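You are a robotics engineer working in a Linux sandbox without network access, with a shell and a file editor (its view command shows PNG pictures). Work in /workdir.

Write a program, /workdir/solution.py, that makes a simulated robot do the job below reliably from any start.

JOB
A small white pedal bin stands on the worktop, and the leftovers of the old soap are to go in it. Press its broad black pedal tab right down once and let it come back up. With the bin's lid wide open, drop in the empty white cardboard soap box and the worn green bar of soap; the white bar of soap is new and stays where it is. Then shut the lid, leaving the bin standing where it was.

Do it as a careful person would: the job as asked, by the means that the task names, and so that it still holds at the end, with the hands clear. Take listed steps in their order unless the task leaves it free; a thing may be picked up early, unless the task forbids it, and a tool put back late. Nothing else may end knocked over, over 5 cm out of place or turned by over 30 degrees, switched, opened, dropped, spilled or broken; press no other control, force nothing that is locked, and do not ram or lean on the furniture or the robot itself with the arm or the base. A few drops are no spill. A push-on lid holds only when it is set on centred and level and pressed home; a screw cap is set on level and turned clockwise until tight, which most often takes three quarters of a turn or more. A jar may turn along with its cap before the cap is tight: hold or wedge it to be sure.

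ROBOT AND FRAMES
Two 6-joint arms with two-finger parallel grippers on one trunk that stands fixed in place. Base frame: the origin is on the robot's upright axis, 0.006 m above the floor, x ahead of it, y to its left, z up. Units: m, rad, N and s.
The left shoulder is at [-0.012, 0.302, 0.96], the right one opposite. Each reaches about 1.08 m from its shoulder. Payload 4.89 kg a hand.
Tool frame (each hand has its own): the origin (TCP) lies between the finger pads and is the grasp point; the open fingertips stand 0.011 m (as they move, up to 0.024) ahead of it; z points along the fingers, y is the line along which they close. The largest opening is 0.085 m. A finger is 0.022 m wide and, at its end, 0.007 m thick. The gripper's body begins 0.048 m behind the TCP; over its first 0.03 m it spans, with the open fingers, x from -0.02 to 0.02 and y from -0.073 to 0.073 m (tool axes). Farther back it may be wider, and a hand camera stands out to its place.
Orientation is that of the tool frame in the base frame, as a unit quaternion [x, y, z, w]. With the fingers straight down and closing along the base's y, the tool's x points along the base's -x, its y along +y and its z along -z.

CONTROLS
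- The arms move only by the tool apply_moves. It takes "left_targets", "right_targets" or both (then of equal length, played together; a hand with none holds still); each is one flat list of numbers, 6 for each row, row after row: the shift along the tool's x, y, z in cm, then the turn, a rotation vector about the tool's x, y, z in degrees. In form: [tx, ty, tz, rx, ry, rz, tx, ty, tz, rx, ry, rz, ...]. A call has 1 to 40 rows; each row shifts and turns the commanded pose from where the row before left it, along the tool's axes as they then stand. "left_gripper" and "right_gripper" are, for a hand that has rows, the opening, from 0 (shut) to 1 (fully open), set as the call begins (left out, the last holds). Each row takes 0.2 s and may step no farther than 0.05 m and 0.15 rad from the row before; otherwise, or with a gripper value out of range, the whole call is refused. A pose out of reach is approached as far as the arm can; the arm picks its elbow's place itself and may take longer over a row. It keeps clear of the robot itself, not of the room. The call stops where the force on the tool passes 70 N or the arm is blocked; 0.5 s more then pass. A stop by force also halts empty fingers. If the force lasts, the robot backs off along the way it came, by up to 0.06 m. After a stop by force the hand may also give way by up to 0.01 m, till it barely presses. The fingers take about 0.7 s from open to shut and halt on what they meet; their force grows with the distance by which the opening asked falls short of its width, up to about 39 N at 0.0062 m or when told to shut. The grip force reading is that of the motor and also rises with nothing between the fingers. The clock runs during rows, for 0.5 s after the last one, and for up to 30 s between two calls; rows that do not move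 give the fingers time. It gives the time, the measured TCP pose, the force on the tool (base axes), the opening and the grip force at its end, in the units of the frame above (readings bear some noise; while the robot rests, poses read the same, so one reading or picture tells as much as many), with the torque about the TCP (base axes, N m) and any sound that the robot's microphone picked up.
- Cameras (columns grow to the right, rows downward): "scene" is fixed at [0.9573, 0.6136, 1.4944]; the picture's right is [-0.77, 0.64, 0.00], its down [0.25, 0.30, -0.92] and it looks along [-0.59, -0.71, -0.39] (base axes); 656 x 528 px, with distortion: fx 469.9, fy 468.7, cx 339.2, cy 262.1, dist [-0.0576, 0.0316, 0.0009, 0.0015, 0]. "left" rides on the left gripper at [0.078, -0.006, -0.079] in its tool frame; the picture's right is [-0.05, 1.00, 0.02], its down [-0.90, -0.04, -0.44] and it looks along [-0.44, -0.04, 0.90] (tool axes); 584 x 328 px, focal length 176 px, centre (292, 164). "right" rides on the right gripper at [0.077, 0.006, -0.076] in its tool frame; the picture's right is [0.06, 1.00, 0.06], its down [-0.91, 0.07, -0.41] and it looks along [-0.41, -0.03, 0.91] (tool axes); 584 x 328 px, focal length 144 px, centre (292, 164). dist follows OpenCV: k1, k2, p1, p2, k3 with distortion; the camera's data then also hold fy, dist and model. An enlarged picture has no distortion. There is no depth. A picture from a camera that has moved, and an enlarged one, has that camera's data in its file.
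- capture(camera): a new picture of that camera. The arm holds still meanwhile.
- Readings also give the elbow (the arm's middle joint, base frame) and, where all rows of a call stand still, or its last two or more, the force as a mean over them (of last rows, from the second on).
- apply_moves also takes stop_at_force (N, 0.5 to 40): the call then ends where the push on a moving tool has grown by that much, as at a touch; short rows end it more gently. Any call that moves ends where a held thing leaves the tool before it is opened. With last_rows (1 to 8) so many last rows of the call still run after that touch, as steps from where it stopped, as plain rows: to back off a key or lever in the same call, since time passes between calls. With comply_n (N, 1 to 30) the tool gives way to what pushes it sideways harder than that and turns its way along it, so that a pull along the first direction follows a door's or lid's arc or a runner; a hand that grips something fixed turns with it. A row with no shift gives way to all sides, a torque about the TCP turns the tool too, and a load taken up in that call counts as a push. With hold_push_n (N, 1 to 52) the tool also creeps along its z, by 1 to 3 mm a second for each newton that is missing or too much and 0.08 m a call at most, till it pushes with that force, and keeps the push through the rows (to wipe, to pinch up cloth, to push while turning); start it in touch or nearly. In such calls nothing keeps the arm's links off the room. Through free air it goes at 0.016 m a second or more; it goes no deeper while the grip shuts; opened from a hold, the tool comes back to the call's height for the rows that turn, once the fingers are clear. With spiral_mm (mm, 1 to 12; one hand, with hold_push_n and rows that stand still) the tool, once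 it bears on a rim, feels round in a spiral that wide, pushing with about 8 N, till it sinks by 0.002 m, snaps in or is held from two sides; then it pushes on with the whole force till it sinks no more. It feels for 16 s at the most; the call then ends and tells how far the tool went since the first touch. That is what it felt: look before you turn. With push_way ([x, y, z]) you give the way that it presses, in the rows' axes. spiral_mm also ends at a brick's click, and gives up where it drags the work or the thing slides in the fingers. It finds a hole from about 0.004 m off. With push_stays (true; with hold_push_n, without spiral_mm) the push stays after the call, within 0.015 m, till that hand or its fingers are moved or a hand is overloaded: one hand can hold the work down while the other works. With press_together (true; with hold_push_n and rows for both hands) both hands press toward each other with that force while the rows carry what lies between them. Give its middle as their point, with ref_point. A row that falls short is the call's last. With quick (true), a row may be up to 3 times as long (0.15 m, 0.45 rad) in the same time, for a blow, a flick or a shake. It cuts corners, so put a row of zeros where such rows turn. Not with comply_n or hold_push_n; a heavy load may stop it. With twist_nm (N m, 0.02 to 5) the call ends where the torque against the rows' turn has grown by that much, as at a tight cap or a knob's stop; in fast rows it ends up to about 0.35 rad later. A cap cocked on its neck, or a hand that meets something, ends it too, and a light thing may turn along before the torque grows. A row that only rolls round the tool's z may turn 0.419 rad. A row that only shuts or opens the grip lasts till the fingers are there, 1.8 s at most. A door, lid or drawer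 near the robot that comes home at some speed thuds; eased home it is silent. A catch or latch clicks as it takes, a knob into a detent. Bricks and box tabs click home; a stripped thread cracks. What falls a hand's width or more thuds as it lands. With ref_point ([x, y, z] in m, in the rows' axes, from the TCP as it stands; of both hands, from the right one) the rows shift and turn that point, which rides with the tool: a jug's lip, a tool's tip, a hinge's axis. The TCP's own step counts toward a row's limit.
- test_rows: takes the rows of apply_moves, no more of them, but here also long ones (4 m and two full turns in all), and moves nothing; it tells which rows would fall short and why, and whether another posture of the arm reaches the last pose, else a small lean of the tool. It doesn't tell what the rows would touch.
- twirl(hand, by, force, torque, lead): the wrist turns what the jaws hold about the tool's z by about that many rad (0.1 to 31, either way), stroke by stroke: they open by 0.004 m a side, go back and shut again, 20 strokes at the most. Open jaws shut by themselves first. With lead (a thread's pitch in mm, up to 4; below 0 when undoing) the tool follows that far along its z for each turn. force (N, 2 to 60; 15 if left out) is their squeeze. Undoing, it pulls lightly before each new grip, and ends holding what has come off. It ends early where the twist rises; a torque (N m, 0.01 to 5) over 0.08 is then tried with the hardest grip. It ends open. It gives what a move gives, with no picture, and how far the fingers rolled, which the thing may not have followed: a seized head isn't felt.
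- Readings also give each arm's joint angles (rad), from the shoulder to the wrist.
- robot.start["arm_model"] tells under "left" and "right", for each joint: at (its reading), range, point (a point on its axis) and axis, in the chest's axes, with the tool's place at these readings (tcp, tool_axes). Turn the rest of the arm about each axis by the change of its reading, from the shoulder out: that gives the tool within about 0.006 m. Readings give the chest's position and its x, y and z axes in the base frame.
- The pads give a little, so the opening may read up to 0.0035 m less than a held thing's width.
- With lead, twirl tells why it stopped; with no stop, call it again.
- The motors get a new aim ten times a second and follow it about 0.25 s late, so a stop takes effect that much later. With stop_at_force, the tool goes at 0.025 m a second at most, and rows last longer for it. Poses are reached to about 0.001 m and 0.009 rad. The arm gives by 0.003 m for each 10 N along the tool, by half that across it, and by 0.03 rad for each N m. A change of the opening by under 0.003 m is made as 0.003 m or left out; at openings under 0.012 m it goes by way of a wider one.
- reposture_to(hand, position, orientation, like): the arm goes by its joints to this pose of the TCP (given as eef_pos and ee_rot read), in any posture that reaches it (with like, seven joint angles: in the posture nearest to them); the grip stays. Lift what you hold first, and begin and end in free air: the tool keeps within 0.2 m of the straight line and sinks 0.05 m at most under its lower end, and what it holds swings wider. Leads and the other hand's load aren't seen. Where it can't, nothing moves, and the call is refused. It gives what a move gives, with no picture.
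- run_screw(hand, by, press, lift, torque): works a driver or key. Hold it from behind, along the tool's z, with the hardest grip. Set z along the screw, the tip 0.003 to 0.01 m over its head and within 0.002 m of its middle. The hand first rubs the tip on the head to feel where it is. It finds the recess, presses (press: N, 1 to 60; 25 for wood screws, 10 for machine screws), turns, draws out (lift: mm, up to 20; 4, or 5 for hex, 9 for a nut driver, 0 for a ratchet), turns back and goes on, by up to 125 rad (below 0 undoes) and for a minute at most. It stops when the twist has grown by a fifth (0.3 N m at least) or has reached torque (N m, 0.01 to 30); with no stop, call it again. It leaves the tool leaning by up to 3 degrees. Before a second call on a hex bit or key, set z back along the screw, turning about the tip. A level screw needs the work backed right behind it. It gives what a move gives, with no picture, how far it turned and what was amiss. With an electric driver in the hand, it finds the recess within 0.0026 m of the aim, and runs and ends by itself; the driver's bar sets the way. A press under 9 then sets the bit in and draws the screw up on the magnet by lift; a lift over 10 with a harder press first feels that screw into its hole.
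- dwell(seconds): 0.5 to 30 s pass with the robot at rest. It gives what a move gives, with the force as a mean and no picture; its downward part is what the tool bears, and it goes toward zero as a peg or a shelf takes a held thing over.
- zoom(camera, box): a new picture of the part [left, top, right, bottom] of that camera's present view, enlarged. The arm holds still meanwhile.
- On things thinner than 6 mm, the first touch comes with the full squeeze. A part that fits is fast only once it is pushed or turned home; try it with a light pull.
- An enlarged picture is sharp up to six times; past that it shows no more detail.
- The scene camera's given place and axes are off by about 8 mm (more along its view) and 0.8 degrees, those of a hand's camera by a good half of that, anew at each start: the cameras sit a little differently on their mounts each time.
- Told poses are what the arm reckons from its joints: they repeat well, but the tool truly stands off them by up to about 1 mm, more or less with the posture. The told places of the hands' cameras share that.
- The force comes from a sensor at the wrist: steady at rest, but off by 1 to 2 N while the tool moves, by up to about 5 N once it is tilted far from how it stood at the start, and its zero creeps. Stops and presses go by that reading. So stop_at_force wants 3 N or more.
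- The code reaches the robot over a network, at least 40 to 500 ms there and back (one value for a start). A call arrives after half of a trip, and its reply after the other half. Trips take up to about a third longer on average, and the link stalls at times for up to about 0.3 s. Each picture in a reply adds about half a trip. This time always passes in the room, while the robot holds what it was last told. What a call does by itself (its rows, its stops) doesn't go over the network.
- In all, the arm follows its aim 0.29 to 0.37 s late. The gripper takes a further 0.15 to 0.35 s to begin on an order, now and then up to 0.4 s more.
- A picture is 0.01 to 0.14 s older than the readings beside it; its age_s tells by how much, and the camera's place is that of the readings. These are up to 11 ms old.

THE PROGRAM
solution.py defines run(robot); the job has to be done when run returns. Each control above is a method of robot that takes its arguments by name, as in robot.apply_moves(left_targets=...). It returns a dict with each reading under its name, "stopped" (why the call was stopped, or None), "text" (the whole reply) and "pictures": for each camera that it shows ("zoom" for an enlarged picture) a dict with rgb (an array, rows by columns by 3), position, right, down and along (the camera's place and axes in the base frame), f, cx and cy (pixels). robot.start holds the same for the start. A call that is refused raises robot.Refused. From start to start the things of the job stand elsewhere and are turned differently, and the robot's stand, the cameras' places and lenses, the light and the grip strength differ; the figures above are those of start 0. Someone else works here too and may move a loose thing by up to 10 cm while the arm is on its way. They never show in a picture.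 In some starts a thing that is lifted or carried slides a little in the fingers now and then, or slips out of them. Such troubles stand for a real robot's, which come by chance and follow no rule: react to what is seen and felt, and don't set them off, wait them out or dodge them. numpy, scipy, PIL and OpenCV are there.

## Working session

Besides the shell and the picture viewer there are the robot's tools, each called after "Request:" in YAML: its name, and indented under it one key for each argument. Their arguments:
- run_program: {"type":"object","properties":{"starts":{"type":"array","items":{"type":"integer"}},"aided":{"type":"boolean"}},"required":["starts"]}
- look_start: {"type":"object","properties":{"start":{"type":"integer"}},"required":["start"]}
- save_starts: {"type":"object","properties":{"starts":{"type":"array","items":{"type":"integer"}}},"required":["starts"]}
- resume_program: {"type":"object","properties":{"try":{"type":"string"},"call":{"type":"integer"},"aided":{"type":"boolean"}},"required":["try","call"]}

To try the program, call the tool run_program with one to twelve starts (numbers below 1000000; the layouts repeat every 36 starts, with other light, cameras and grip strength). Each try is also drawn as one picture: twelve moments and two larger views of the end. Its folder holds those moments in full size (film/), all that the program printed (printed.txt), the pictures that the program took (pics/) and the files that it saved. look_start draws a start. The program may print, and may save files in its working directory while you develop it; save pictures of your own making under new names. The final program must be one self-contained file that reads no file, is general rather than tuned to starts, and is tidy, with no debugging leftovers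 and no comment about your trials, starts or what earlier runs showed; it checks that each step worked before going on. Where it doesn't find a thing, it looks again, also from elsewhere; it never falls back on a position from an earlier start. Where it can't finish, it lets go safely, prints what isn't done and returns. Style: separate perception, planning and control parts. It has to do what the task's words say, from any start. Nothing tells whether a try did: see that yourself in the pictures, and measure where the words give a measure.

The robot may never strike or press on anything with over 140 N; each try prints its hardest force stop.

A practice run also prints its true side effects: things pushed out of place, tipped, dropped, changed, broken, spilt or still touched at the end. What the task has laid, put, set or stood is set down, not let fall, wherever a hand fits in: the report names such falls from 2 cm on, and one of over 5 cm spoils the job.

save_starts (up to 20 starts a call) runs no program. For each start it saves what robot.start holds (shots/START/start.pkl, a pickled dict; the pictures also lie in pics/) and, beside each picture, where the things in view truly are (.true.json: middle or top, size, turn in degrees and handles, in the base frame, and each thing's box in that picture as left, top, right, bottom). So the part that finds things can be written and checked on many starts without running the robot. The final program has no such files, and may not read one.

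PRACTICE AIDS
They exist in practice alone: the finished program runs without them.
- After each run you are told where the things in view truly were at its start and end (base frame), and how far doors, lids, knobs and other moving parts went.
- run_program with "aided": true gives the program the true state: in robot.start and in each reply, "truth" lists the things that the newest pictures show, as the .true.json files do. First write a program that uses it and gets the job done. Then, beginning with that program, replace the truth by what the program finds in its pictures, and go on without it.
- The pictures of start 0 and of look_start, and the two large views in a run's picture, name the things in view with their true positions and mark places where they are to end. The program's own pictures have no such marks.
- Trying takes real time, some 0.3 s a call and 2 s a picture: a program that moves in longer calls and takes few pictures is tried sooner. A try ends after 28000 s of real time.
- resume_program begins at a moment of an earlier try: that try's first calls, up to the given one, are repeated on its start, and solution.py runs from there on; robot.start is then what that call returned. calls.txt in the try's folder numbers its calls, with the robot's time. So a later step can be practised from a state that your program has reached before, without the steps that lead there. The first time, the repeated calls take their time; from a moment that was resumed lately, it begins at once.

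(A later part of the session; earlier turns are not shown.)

```bash
cat /tmp/p1 /tmp/p2; ls /tmp/bash_jobs.1000/f6636913bbae; cd /workdir; wc -l src/*; cat dev/build.sh
```

```text
124: 0.68 0.11   89 press l c1.0 swing c0.3 t60
143: 0.69 -0.02   55 press l c1.1 swing c0.5 t20
211: 0.56 -0.11   51 press l c1.1 swing c0.3 t29
217: 0.68 0.04   56 press l c1.0 swing c0.8 t39
218: 0.66 0.06   49 press l c1.2 swing c1.3 t22
223: 0.61 0.03  -67 press r c1.0 swing c0.3 t20
228: 0.60 -0.02  -78 press r c1.1 swing c0.3 t46
pid
stderr
stdout
waiter
  179 src/a_head.py
  504 src/b_perception.py
  450 src/c_planning.py
  119 src/d_control.py
  340 src/e_job.py
 1592 total
cd /workdir; cat src/[a-e]_*.py > solution.py; [ "$1" = final ] || cat dev/shim.py >> solution.py; python3 -m py_compile solution.py && wc -l solution.py
```

```bash
cd /workdir; cat src/a_head.py src/c_planning.py
```

```text
"""Put the empty soap box and the worn green soap into the pedal bin.

One hand presses the pedal while the other waits to take over the raised lid,
which would sink shut again, and swings it back until it stays open.  The two
leftovers are dropped in and the lid is tipped shut onto its damper.

Parts: geometry, shapes, perception, planning, control, the job.
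"""
import contextlib
import functools
import itertools
from collections.abc import Callable
from dataclasses import dataclass, replace

import cv2
import numpy as np
from scipy import ndimage
from scipy.spatial.distance import cdist
from scipy.spatial.transform import Rotation

# =============================================================================
# Geometry
# =============================================================================

AHEAD, LEFTWARD, UP = np.eye(3)
HANDS = ("left", "right")
SIDE = {"left": 1.0, "right": -1.0}
OTHER = {"left": "right", "right": "left"}
DEGREE = np.pi / 180


def unit(vector):
    return vector / np.linalg.norm(vector, axis=-1, keepdims=True)


def dot(first, second):
    return (first * second).sum(axis=-1)


def turn(axis, angle):
    return Rotation.from_rotvec(np.asarray(axis) * angle).as_matrix()


def facing(direction):
    """Some axes whose third one points this way."""
    z = unit(direction)
    x = unit(np.cross(np.eye(3)[np.argmin(np.abs(z))], z))
    return np.column_stack([x, np.cross(z, x), z])


def heading(yaw):
    return np.stack([np.cos(yaw), np.sin(yaw), np.zeros_like(yaw)], axis=-1)


def grid(*axes):
    """All combinations of the given coordinates, one point to a row."""
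    return np.stack(np.meshgrid(*axes, indexing="ij"), axis=-1).reshape(-1, len(axes)).astype(float)


@dataclass(frozen=True)
class Frame:
    """A place and three axes (the columns), both given in the base frame."""

    origin: np.ndarray
    axes: np.ndarray

    @classmethod
    def level(cls, origin, yaw):
        return cls(np.array(origin, float), turn(UP, yaw))

    def world(self, points):
        return self.origin + np.asarray(points) @ self.axes.T

    def local(self, points):
        return (np.asarray(points) - self.origin) @ self.axes

    def shifted(self, shift):
        return Frame(self.origin + shift, self.axes)

    def carrying(self, inner):
        """The frame that is `inner` as seen from this one."""
        return Frame(self.world(inner.origin), self.axes @ inner.axes)

    def distance(self, other):
        return float(np.linalg.norm(other.origin - self.origin))

    def angle(self, other):
        return float(Rotation.from_matrix(self.axes.T @ other.axes).magnitude())


def circle(radius, height, count=36):
    return radius * heading(np.arange(count) * 2 * np.pi / count) + height * UP


def corners(block):
    return grid(*np.transpose(block))


def rounded(block, radius):
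    """Points round a block whose four upright edges are rounded off."""
    core = corners(block + np.array([[radius, radius, 0], [-radius, -radius, 0]]))
    return (core[:, None] + circle(radius, 0, 12)).reshape(-1, 3)


def outside_by(*excesses):
    """Signed distance to a solid from the amounts by which its extents are exceeded."""
    excess = np.stack(np.broadcast_arrays(*excesses))
    return np.sqrt((np.maximum(excess, 0) ** 2).sum(axis=0)) + np.minimum(excess.max(axis=0), 0)


def block_distance(points, block):
    excess = np.abs(points - block.mean(axis=0)) - (block[1] - block[0]) / 2
    return outside_by(*np.moveaxis(excess, -1, 0))


def tube_distance(points, radius, bottom, top, bore=-np.inf):
    spread, height = np.hypot(points[..., 0], points[..., 1]), points[..., 2]
    return outside_by(np.maximum(spread - radius, bore - spread), np.maximum(height - top, bottom - height))


def behind_block(points, eye, block):
    """Whether a block, taken a little smaller, hides the points from the eye."""
    crossings = ((block + [[0.0004], [-0.0004]])[:, None] - points) / (eye - points + 1e-9)
    return np.maximum(crossings.min(axis=0).max(axis=1), 0) < crossings.max(axis=0).min(axis=1)


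def behind_cylinder(points, eye, radius, bottom, top):
    """Whether an upright cylinder about the origin hides the points from the eye."""
    ray = eye - points + 1e-9
    square = (ray[:, :2] ** 2).sum(axis=1)
    middle = -(points[:, :2] * ray[:, :2]).sum(axis=1) / square
    half = np.sqrt(np.maximum(middle ** 2 - ((points[:, :2] ** 2).sum(axis=1) - radius ** 2) / square, 0))
    ends = (np.array([[bottom], [top]]) - points[:, 2]) / ray[:, 2]
    return np.maximum(np.maximum(middle - half, ends.min(axis=0)), 0) < np.minimum(middle + half, ends.max(axis=0))


# =============================================================================
# Shapes (m).  A block is its lowest and its highest corner.
# =============================================================================

# The bin, from the middle of its foot, with x toward the pedal.
BIN_RADIUS = 0.095
WALL_RADIUS = 0.093
MOUTH_RADIUS = 0.085
FOOT_HEIGHT = 0.025
BAND_HEIGHT = 0.216
RIM_HEIGHT = 0.225
PEDAL = np.array([[0.0955, -0.046, 0.0345], [0.145, 0.046, 0.044]])
PEDAL_STROKE = 0.0225
HINGE_BLOCK = np.array([[-0.0955, -0.035, 0.193], [-0.088, 0.035, 0.235]])
HINGE = np.array([-0.0955, 0.0, 0.229])

# Its lid, in the same coordinates while it is shut.
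LID_BOTTOM, LID_SHOULDER, LID_TOP = 0.228, 0.237, 0.261
LID_TAB = np.array([[0.085, -0.036, 0.229], [0.115, 0.036, 0.235]])
LID_ON_PEDAL = 68 * DEGREE
LID_STAYS = 88 * DEGREE
LID_WIDE_OPEN = 94 * DEGREE

# Half the length, width and height of the soap box: lying flat with its open flap, on its side and on its end.
BOX_RESTS = np.array([[0.0605, 0.031, 0.0175], [0.0445, 0.0165, 0.031], [0.031, 0.0165, 0.0445]])
SOAP_HALF = np.array([0.0395, 0.0255, 0.011])

# The water jug, which may stand close to the soap.
JUG_FOOT_RADIUS, JUG_RADIUS, JUG_HEIGHT, JUG_HANDLE = 0.042, 0.052, 0.125, 0.04

FULL_OPENING = 0.085


def tip_reach(opening):
    """How far the fingertips stand ahead of the TCP at this opening."""
    return np.sqrt(0.0575 ** 2 - (opening / 2 - 0.0055) ** 2) - 0.033


def lid_frame(bin_frame, angle):
    swing = turn(LEFTWARD, -angle)
    return bin_frame.carrying(Frame(HINGE - swing @ HINGE, swing))


# =============================================================================
# Planning
# =============================================================================

# The right arm; the left one is its mirror image at the same joint angles.
SHOULDER = np.array([0.06, -0.42, 0.96])
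UPPER_ARM, FOREARM, WRIST_OFFSET, WRIST_LINK, HAND_LENGTH = 0.425, 0.392, 0.134, 0.100, 0.242
JOINT_RANGE = np.array([[-1.3, -1.2, 0.3, -1.0, 0.4, -2.9], [1.8, 1.8, 2.65, 4.6, 2.75, 2.9]])
JOINTS_ASIDE = np.array([-0.5, -0.2, 1.1, 0.9, 1.57, 0.0])
JOINT_LEVERS = np.array([0.7, 0.7, 0.55, 0.3, 0.27, 0.11])
FINGERS_DOWN = np.diag([1.0, -1.0, -1.0])
CAMERA_PLACE, CLEAR_SIGHT = np.array([0.08, 0.0, -0.08]), unit(np.array([-0.14, 0.0, 1.0]))
PAD_SPHERES = 16
LID_EDGE_SPOTS = np.unique([(x, side * y, LID_BOTTOM) for side in (1, -1) for x, y in
                            ((0.096, 0), (0.1, 0.026), (0.06, 0.052), (0.036, 0.072), (-0.015, 0.079))], axis=0)

# Room left for the things that aren't located one by one.
LOW_CLUTTER, TALL_CLUTTER, BACK_WALL_CLUTTER, SIDE_WALL_CLUTTER = 0.045, 0.13, 0.17, 0.06
WORKING_GAP, TRAVEL_GAP = 0.006, 0.03
HOVER_HEIGHT = TALL_CLUTTER + TRAVEL_GAP
NUDGE = 0.09


class Setback(Exception):
    """A step of the job didn't work."""


class NoRoom(Setback):
    """A motion can't be planned."""


def hand_spheres(opening):
    """Spheres (x, y, z, radius) that fill the hand, in its tool frame; the pads come first."""
    tip, half = tip_reach(opening), opening / 2
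    knuckle = -0.064 - 0.023 * opening / FULL_OPENING
    quarter = [(0.005, half + 0.002, tip - back, 0.006) for back in (0.006, 0.015, 0.024, 0.033)]
    quarter += [(0.012, half + 0.008, tip - 0.045, 0.009), (0.006, half + 0.026, tip - 0.051, 0.009),
                (0.010, half / 2 + 0.011, tip / 2 - 0.061, 0.012)]
    side = [(0, half / 2 + 0.041, (tip - 0.051 + knuckle) / 2, 0.013), (0, 0.055, knuckle, 0.014)]
    body = [(0, 0, -0.09, 0.04), (0, 0, -0.125, 0.042), (0, 0, -0.16, 0.044), (0, 0, -0.2, 0.044),
            (0, 0, -0.255, 0.053), (0.087, 0, -0.092, 0.026), (0.055, 0, -0.115, 0.025), (-0.04, 0, -0.095, 0.026)]
    return np.array([(x * a, y * b, z, r) for x, y, z, r in quarter for a in (1, -1) for b in (1, -1)]
                    + [(x, y * b, z, r) for x, y, z, r in side for b in (1, -1)] + body)


def placed(points, origins, axes):
    """The same points in each of many frames."""
    return origins[..., None, :] + points @ np.swapaxes(axes, -1, -2)


@dataclass(frozen=True)
class Arm:
    """An arm's state and kinematics.  The methods take any number of postures or poses at once."""

    hand: str
    joints: np.ndarray
    opening: float
    load: np.ndarray  # spheres in the tool frame

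    @property
    def mirror(self):
        return np.array([1.0, -SIDE[self.hand], 1.0])

    def _chain(self, joints):
        pan, lift, bend, pitch, yaw, roll = np.moveaxis(joints[..., None], -2, 0)
        out, across = heading(pan[..., 0]), heading(pan[..., 0] + np.pi / 2)
        elbow = SHOULDER + UPPER_ARM * (np.sin(lift) * out + np.cos(lift) * UP)
        wrist = elbow + FOREARM * (np.sin(lift + bend) * out + np.cos(lift + bend) * UP)
        link = np.cos(lift + bend - pitch) * out - np.sin(lift + bend - pitch) * UP
        z = np.cos(yaw) * across + np.sin(yaw) * np.cross(across, link)
        x = -np.cos(roll) * link - np.sin(roll) * np.cross(z, link)
        return [part * self.mirror for part in (elbow, wrist, across, link, x, z)]

    def pose(self, joints):
        """The tool's origin and axes."""
        _, wrist, across, link, x, z = self._chain(joints)
        origin = wrist + WRIST_OFFSET * across + WRIST_LINK * link + HAND_LENGTH * z
        return origin, np.stack([x, np.cross(z, x), z], axis=-1)

    def posture(self, origins, axes):
        """The joint angles that give these tool poses; NaN where they are out of reach."""
        x, z = axes[..., 0] * self.mirror, axes[..., 2] * self.mirror
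        centre = origins * self.mirror - HAND_LENGTH * z - SHOULDER
        spread = np.maximum(np.hypot(centre[..., 0], centre[..., 1]), WRIST_OFFSET)
        pan = np.arctan2(centre[..., 1], centre[..., 0]) - np.arcsin(WRIST_OFFSET / spread)
        out, across = heading(pan), heading(pan + np.pi / 2)
        link = unit(np.cross(z, across) + 1e-12)
        wrist = centre - WRIST_LINK * link
        reach, rise = dot(wrist, out), wrist[..., 2]
        bend = np.arccos(np.clip((reach ** 2 + rise ** 2 - UPPER_ARM ** 2 - FOREARM ** 2)
                                 / (2 * UPPER_ARM * FOREARM), -1, 1))
        lift = np.arctan2(reach, rise) - np.arctan2(FOREARM * np.sin(bend), UPPER_ARM + FOREARM * np.cos(bend))
        pitch = lift + bend - np.arctan2(-link[..., 2], dot(link, out))
        roll = np.arctan2(-dot(x, np.cross(z, link)), -dot(x, link))
        joints = np.stack([pan, lift, bend, pitch, np.arccos(np.clip(dot(z, across), -1, 1)), roll], axis=-1)
        return np.where(leeway(joints)[..., None] > 0, joints, np.nan)

    def spheres(self, joints):
        """The centres and the radii of spheres that fill the hand, its load and the arm."""
        elbow, wrist, across, link, _, _ = self._chain(joints)
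        shoulder = SHOULDER * self.mirror
        limbs = [(wrist + WRIST_OFFSET * across + share * link, 0.05) for share in (-0.015, 0.045)]
        limbs += [(wrist + share * across, 0.05) for share in (-0.015, 0.03, 0.08)]
        limbs += [(wrist + share * (elbow - wrist), 0.048) for share in np.linspace(0.12, 0.84, 7)]
        limbs += [(elbow + share * across, 0.07) for share in (0.01, 0.08, 0.15)]
        limbs += [(elbow + WRIST_OFFSET * across + share * (shoulder - elbow), 0.065) for share in (0.2, 0.4, 0.6, 0.8)]
        carried = np.vstack([hand_spheres(self.opening), self.load])
        centres = [placed(carried[:, :3], *self.pose(joints)), np.stack([centre for centre, _ in limbs], axis=-2)]
        return np.concatenate(centres, axis=-2), np.r_[carried[:, 3], [radius for _, radius in limbs]]


def leeway(joints):
    """The least angle that any joint has left to its limit."""
    return np.minimum(joints - JOINT_RANGE[0], JOINT_RANGE[1] - joints).min(axis=-1)


def sweep(change):
    """About how far a change of the joint angles moves the hand."""
    return np.linalg.norm(change * JOINT_LEVERS, axis=-1)


def leaning(frame, about_x, about_y, rolls):
    """Tool axes that point down, rolled and then leant about a frame's x and y (degrees), and the leans (rad)."""
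    angles = grid(about_x, about_y, rolls) * DEGREE
    turns = Rotation.from_rotvec(angles * [1, 1, 0]) * Rotation.from_rotvec(angles * UP)
    return frame.axes @ turns.as_matrix() @ FINGERS_DOWN, angles[:, :2]


def lowest_tip(opening, axes):
    """The lowest point of the fingers, from the TCP."""
    pads = hand_spheres(opening)[:PAD_SPHERES]
    bottoms = placed(pads[:, :3], np.zeros(3), axes) - pads[:, 3:] * UP
    return bottoms[np.arange(len(axes)), bottoms[..., 2].argmin(axis=1)]


@dataclass(frozen=True)
class Scene:
    """What is known of the room."""

    worktop: Frame  # the middle of its front edge, x toward the wall
    depth: float
    half_width: float
    bin: Frame
    lid_angle: float = 0.0
    lid_swing: float = 0.0  # by which the lid is about to rise
    jugs: tuple = ()  # wherever one seems to stand

    @property
    def height(self):
        return self.worktop.origin[2]

    def raised(self, by):
        return replace(self, worktop=self.worktop.shifted(by * UP), bin=self.bin.shifted(by * UP))

    def lid_distance(self, points, least, most):
        """Distance to all that the lid sweeps between two angles."""
        x, y, z = np.moveaxis(self.bin.local(points) - HINGE, -1, 0)
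        angle = np.clip(np.arctan2(z - x, z + x) + np.pi / 4, least, most)
        shut = HINGE + np.stack([x * np.cos(angle) + z * np.sin(angle), y, z * np.cos(angle) - x * np.sin(angle)], -1)
        tiers = ((BIN_RADIUS, LID_SHOULDER), (0.086, 0.25), (0.06, LID_TOP))
        return np.min([block_distance(shut, LID_TAB)]
                      + [tube_distance(shut, radius, LID_BOTTOM, top) for radius, top in tiers], axis=0)

    def distance(self, points, clutter, handled=None):
        """Distance to the nearest solid, apart from the "pedal" or the "lid" while that is handled."""
        inward, aside, height = np.moveaxis(self.worktop.local(points), -1, 0)
        at_bin = self.bin.local(points)
        distances = [outside_by(-inward, height - clutter),
                     self.depth - BACK_WALL_CLUTTER - inward, self.half_width - SIDE_WALL_CLUTTER - np.abs(aside),
                     tube_distance(at_bin, BIN_RADIUS, 0, RIM_HEIGHT, MOUTH_RADIUS), block_distance(at_bin, HINGE_BLOCK)]
        if handled != "pedal":
            distances.append(block_distance(at_bin, PEDAL))
        if handled != "lid":
            distances.append(self.lid_distance(points, self.lid_angle, self.lid_angle + self.lid_swing))
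        return np.min(distances, axis=0)


@dataclass(frozen=True)
class Plan:
    """Tool poses to pass through in straight lines, and the arm's postures there."""

    planner: "Planner"
    poses: list
    postures: np.ndarray
    cost: float

    @property
    def hand(self):
        return self.planner.arm.hand

    @property
    def swept_arm(self):
        return replace(self.planner.arm, joints=self.postures)

    def way(self):
        """Postures that lead to the first pose, or None."""
        return self.planner.route(self.postures[0])


def choose(plans, purpose):
    """The cheapest plan to which there is a free way."""
    for plan in sorted(plans, key=lambda plan: plan.cost)[:4]:
        if plan.way is not None:
            return plan
    raise NoRoom(f"there is no room to {purpose}")


@dataclass(frozen=True)
class Planner:
    """Plans for one arm that keep clear of the other.  They come as lists, which are empty if nothing works."""

    scene: Scene
    arm: Arm
    other: Arm

    def with_arm(self, **changes):
        return replace(self, arm=replace(self.arm, **changes))

    def with_lid(self, least, most):
        return replace(self, scene=replace(self.scene, lid_angle=least, lid_swing=most - least))

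    def alone(self):
        return replace(self, other=replace(self.other, joints=JOINTS_ASIDE))

    def _distance(self, points, clutter, handled=None):
        centres, radii = self.other.spheres(np.atleast_2d(self.other.joints))
        to_other = np.min([(cdist(points.reshape(-1, 3), each) - radii).min(axis=1) for each in centres], axis=0)
        return np.minimum(self.scene.distance(points, clutter, handled), to_other.reshape(points.shape[:-1]) - 0.02)

    def travel_gap(self, joints):
        centres, radii = self.arm.spheres(joints)
        return (self._distance(centres, TALL_CLUTTER) - radii).min(axis=-1)

    def working_gap(self, joints, handled=None):
        """Like travel_gap, but the fingers need only half the room, and may go down among the low things."""
        centres, radii = self.arm.spheres(joints)
        fingers = radii < 0.02
        gaps = self._distance(centres, np.where(fingers, -0.05, LOW_CLUTTER), handled) - radii
        return (gaps * np.where(fingers, 2, 1)).min(axis=-1)

    def crowding(self, joints):
        """0 well clear of a jug, and 1 at a touch; in between, its handle may be in the way."""
        centres, radii = self.arm.spheres(joints)
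        gaps = [tube_distance(jug.local(centres), JUG_RADIUS, 0, JUG_HEIGHT) - radii for jug in self.scene.jugs]
        return sum(np.clip(1 - gap.min(axis=(1, 2)) / JUG_HANDLE, 0, 1.5) ** 2 for gap in gaps)

    def _rank(self, waypoints, axes, costs, gap_of, least_gap=WORKING_GAP):
        """Of many candidates, each with fixed axes, the best few that differ, are in reach and stay clear."""
        origins = np.stack(waypoints, axis=1)
        postures = self.arm.posture(origins, axes[:, None])
        usable = np.flatnonzero(np.nan_to_num(np.ptp(postures, axis=1), nan=np.inf).max(axis=1) < 1.5)
        if not len(usable):
            return []
        origins, axes, postures = origins[usable], axes[usable], postures[usable]
        spare = gap_of(postures).min(axis=1) - least_gap
        costs = (costs[usable] + 1.5 * np.exp(-np.maximum(spare, 0) / 0.012) + 2 * self.crowding(postures)
                 + 0.6 * np.exp(-leeway(postures).min(axis=1) / 0.15) + 0.4 * sweep(postures[:, 0] - self.arm.joints))
        plans, left = [], spare > 0
        while left.any() and len(plans) < 3:
            best = np.argmin(np.where(left, costs, np.inf))
            plans.append(Plan(self, [Frame(origin, axes[best]) for origin in origins[best]], postures[best], costs[best]))
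            left &= sweep(postures[:, 0] - postures[best, 0]) > 0.2
        return plans

    def _stopovers(self, ends):
        """Free postures between two others: over the way between them, and strewn round it."""
        origins, axes = self.arm.pose(np.linspace(*ends, 5))
        raised = [self.arm.posture(origins * [1, 1, 0] + (origins[[0, -1], 2].max() + extra) * UP, axes)
                  for extra in (0.0, 0.05, 0.12, 0.2)]
        random = np.random.default_rng(0)
        strewn = ends[0] + random.random((900, 1)) * (ends[1] - ends[0])
        strewn += random.normal(size=strewn.shape) * random.uniform(0.1, 0.5, (len(strewn), 1))
        postures = np.vstack([*raised, strewn])
        return postures[(leeway(postures) > 0) & (self.travel_gap(postures) > TRAVEL_GAP + 0.01)][:200]

    def route(self, goal):
        """Postures that lead to the goal in free air, or None; a load stays over the worktop if it can."""
        ends = np.array([self.arm.joints, goal])
        end_gaps = self.travel_gap(ends)
        nodes = np.vstack([ends, self._stopovers(ends)])
        lengths = sweep(nodes[:, None] - nodes)

        def inward(joints):
            return self.scene.worktop.local(self.arm.pose(joints)[0])[..., 0].min()

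        @functools.cache
        def leg(first, last):
            """How far inside the front edge the hand stays between two nodes; NaN if it isn't clear."""
            path = np.linspace(nodes[first], nodes[last], 2 + int(lengths[first, last] / 0.015))
            needed = np.minimum((end_gaps - 0.003 + 0.1 * sweep(path[:, None] - ends)).min(axis=1), TRAVEL_GAP)
            return inward(path) if (self.travel_gap(path) >= needed).all() else np.nan

        totals = lengths[0][:, None] + lengths + lengths[1] + 0.1 * (lengths > 0)
        for limit in ([min(inward(ends) - 0.01, 0.15)] if len(self.arm.load) else []) + [-np.inf]:
            for a, b in zip(*np.unravel_index(np.argsort(totals, axis=None)[:12000], totals.shape)):
                if leg(0, a) > limit and leg(b, 1) > limit and leg(a, b) > limit:
                    return nodes[list(dict.fromkeys((0, a, b, 1)))]
        return None

    def look(self, target, distance, side=UP, freedom=20):
        """Poses whose camera has the target in free sight, from within `freedom` degrees of a side."""
        leans = np.linspace(-freedom, freedom, 5) * DEGREE
        sides = Rotation.from_rotvec(grid(leans, leans, [0]) @ facing(side).T).apply(unit(side))
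        sight_lines = target + sides[:, None] * np.linspace(0.45 * distance, distance, 8)[:, None]
        hidden = np.exp(-np.maximum(self._distance(sight_lines, 0.0).min(axis=1), 0) / 0.04)
        side_costs = 2 * hidden + np.linalg.norm(sides - unit(side), axis=1)
        axes, _ = leaning(self.scene.worktop, range(-60, 61, 15), range(-60, 61, 15), range(0, 360, 30))
        off_centre = np.linalg.norm((np.einsum("si,aij->saj", -sides, axes) - CLEAR_SIGHT) * [1, 0.3, 0.3], axis=-1)
        which_side, which_axes = np.nonzero(off_centre < 0.14)
        axes = axes[which_axes]
        origins = target + distance * sides[which_side] - axes @ CAMERA_PLACE
        costs = side_costs[which_side] + 2 * off_centre[which_side, which_axes]
        return self._rank([origins], axes, costs, self.travel_gap, 0.02)

    def stand_by(self):
        """Poses on the arm's own side, with the bin in view."""
        return self.look(self.scene.bin.world(0.2 * UP), 0.62, np.array([-0.2, SIDE[self.arm.hand], 0.8]), 14)

    def watch_lid(self):
        """Poses from which the lid is seen about edge-on, so that its angle shows well."""
        homeward = unit((SHOULDER * self.arm.mirror - self.scene.bin.origin) * [1, 1, 0])
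        hinge_axis = self.scene.bin.axes[:, 1]
        side = np.copysign(1, hinge_axis @ homeward) * hinge_axis + 0.5 * homeward + UP
        return self.look(self.scene.bin.world([-0.04, 0, RIM_HEIGHT]), 0.52, side, 24) or self.stand_by()

    def press(self):
        """Poses of the shut fingers: hovering, just over the pedal, and with it right down."""
        shut = self.with_arm(opening=0.0).with_lid(0.0, LID_ON_PEDAL + 0.1)
        axes, leans = leaning(self.scene.bin, range(-50, 51, 10), range(10, 41, 5), range(0, 360, 15))
        touch = self.scene.bin.world([0.123, 0, PEDAL[1, 2]] - 0.012 * leans[:, :1] * LEFTWARD) - lowest_tip(0.0, axes)
        over = touch + 0.015 * UP
        hover = over + axes[:, :, 2] / axes[:, 2:, 2] * (HOVER_HEIGHT - PEDAL[1, 2])
        return shut._rank([hover, over, touch - PEDAL_STROKE * UP], axes, np.abs(leans) @ [0.7, 1.0],
                          lambda joints: shut.working_gap(joints, "pedal"))

    def swing(self, angles):
        """Poses of the shut fingers: clear of the lid, just off it, and then pushing its edge to each angle."""
        shut, raising = self.with_arm(opening=0.0), angles[-1] > angles[0]
        axes, leans = leaning(self.scene.bin, range(-75, 76, 15), range(-75, 76, 15), range(0, 360, 30))
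        pads = hand_spheres(0.0)[:PAD_SPHERES]

        def away(angle):
            return lid_frame(self.scene.bin, angle).axes[:, 2] * (-1 if raising else 1)

        def touching(spot, angle):
            origins = lid_frame(self.scene.bin, angle).world(spot) + 0.04 * away(angle) - pads[0, 2] * axes[:, :, 2]
            for _ in range(2):
                gaps = self.scene.lid_distance(placed(pads[:, :3], origins, axes), angle, angle) - pads[:, 3]
                origins = origins - gaps.min(axis=1)[:, None] * away(angle)
            return origins

        def gap_of(joints):
            centres, radii = shut.arm.spheres(joints)
            most = np.r_[angles[0], angles[0], angles][:, None]
            gaps = self.scene.lid_distance(centres, most if raising else 0.0, most) - radii
            gaps[:, 2:, :PAD_SPHERES] = np.inf
            return np.minimum((gaps * np.where(radii < 0.02, 2, 1)).min(axis=-1), shut.working_gap(joints, "lid"))

        plans = []
        for spot in LID_EDGE_SPOTS:
            pushes = [touching(spot, angle) for angle in angles]
            off = pushes[0] + 0.02 * away(angles[0])
            clear = off + 0.02 * away(angles[0]) - 0.05 * axes[:, :, 2]
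            costs = 0.2 * np.linalg.norm(leans, axis=1) - 5 * spot[0] + 4 * abs(spot[1])
            plans += shut._rank([clear, off, *pushes], axes, costs, gap_of)
        return plans

    def grasp(self, thing):
        """Poses of the open hand: hovering, halfway down, and round a thing that was sighted."""
        grip, half = thing.frame, thing.half
        opened = self.with_arm(opening=loose_opening(2 * half[1]))
        axes, leans = leaning(grip, (-24, -12, 0, 12, 24), range(-45, 46, 15), (0, 180))
        costs = np.abs(leans) @ [2.5, 1.0]
        tip_height = self.scene.height + max(0.003, 2 * half[2] - 0.025)
        plans = []
        for along in (0.0, -0.012, 0.012):
            held = grip.world([along, 0, 0]) * [1, 1, 0] + (tip_height - lowest_tip(2 * half[1], axes)[:, 2:]) * UP
            lift = UP - axes[:, :, 2]
            lift *= (self.scene.height + HOVER_HEIGHT + 0.01 - tip_height) / lift[:, 2:]
            plans += opened._rank([held + lift, held + lift / 2, held], axes, costs + 20 * abs(along), opened.working_gap)
        return plans

    def nudge(self, thing):
        """Poses of the shut fingers that slide a thing lengthwise into the open: over, at and past its end, and up."""
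        shut = self.with_arm(opening=0.0)
        axes, leans = leaning(thing.frame, range(-45, 46, 15), range(-30, 31, 15), range(0, 360, 90))
        lift = axes[:, :, 2] / axes[:, 2:, 2] * HOVER_HEIGHT
        plans = []
        for way in (thing.frame.axes[:, 0], -thing.frame.axes[:, 0]):
            goal = thing.frame.origin + NUDGE * way
            room = min(self.scene.distance(goal, -1.0), self.scene.worktop.local(goal)[0])
            if room > thing.half[1] + 0.015:
                behind = thing.frame.origin - (thing.half[0] + 0.025) * way + (0.007 - thing.half[2]) * UP
                start = behind - lowest_tip(0.0, axes)
                end = start + (NUDGE + 0.015) * way
                costs = np.linalg.norm(leans, axis=1) - 10 * room
                plans += shut._rank([start + lift, start, end, end + lift], axes, costs, shut.working_gap)
        return plans

    def drop(self):
        """Poses with the load over the bin's mouth, and as deep in it as the hand has room for."""
        axes, leans = leaning(self.scene.bin, range(-45, 46, 15), range(-45, 46, 15), range(0, 360, 20))
        centred = self.scene.bin.world([0, 0, RIM_HEIGHT]) - axes @ self.arm.load[:, :3].mean(axis=0)
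        opened = self.with_arm(opening=loose_opening(self.arm.opening))
        turns = Rotation.from_matrix(self.arm.pose(self.arm.joints)[1].T @ axes).magnitude()
        plans = []
        for height in (-0.015, 0.005, 0.03, 0.055):
            costs = 0.8 * np.linalg.norm(leans, axis=1) + 0.15 * turns + 14 * height
            plans += opened._rank([centred + 0.07 * UP, centred + height * UP], axes, costs, opened.travel_gap, 0.008)
        return plans


# The lid is taken over just under where the pedal holds it, and then pushed ever farther until it stays.
# After each push the finger waits at the catching angle, should the lid sink back.
HOLDING, CATCHING = LID_ON_PEDAL - 2 * DEGREE, 79 * DEGREE
PUSHES = np.array([92.5, 94.5, 96.5]) * DEGREE


def plan_lid_check(swing, watcher):
    """Where the other arm can see whether the lid stays open while this swing is made."""
    planner = Planner(swing.planner.scene, watcher, swing.swept_arm).with_lid(HOLDING, LID_WIDE_OPEN)
    return choose(planner.watch_lid(), "watch the lid")


def plan_opening(planners):
    """Four plans that fit together: to press the pedal, to watch that, to swing the lid back, and to watch that."""
    for press in sorted((plan for planner in planners for plan in planner.press()), key=lambda plan: plan.cost):
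        with contextlib.suppress(NoRoom):
            choose([press], "reach the pedal")
            helping = Planner(press.planner.scene, press.planner.other, press.swept_arm)
            watch = choose(helping.watch_lid(), "watch the lid")
            helping = helping.with_arm(joints=watch.postures[0]).with_lid(LID_ON_PEDAL, LID_ON_PEDAL)
            swing = choose(helping.swing(np.r_[HOLDING, CATCHING, PUSHES]), "take the lid over")
            return press, watch, swing, plan_lid_check(swing, replace(press.planner.arm, joints=press.postures[0]))
    raise NoRoom("there is no room to work the pedal and the lid")


def loose_opening(width):
    return min(width + 0.026, FULL_OPENING)


def load_spheres(thing, tool):
    """Spheres that fill a thing that was sighted, in the frame of the tool that takes it."""
    radius = thing.half.min()
    x, y, z = thing.half - radius * np.array([0.7, 0.7, 1.0])
    centres = tool.local(thing.frame.world(np.unique(grid((-x, 0, x), (-y, y), (-z, z)), axis=0)))
    return np.column_stack([centres, np.full(len(centres), radius)])
```

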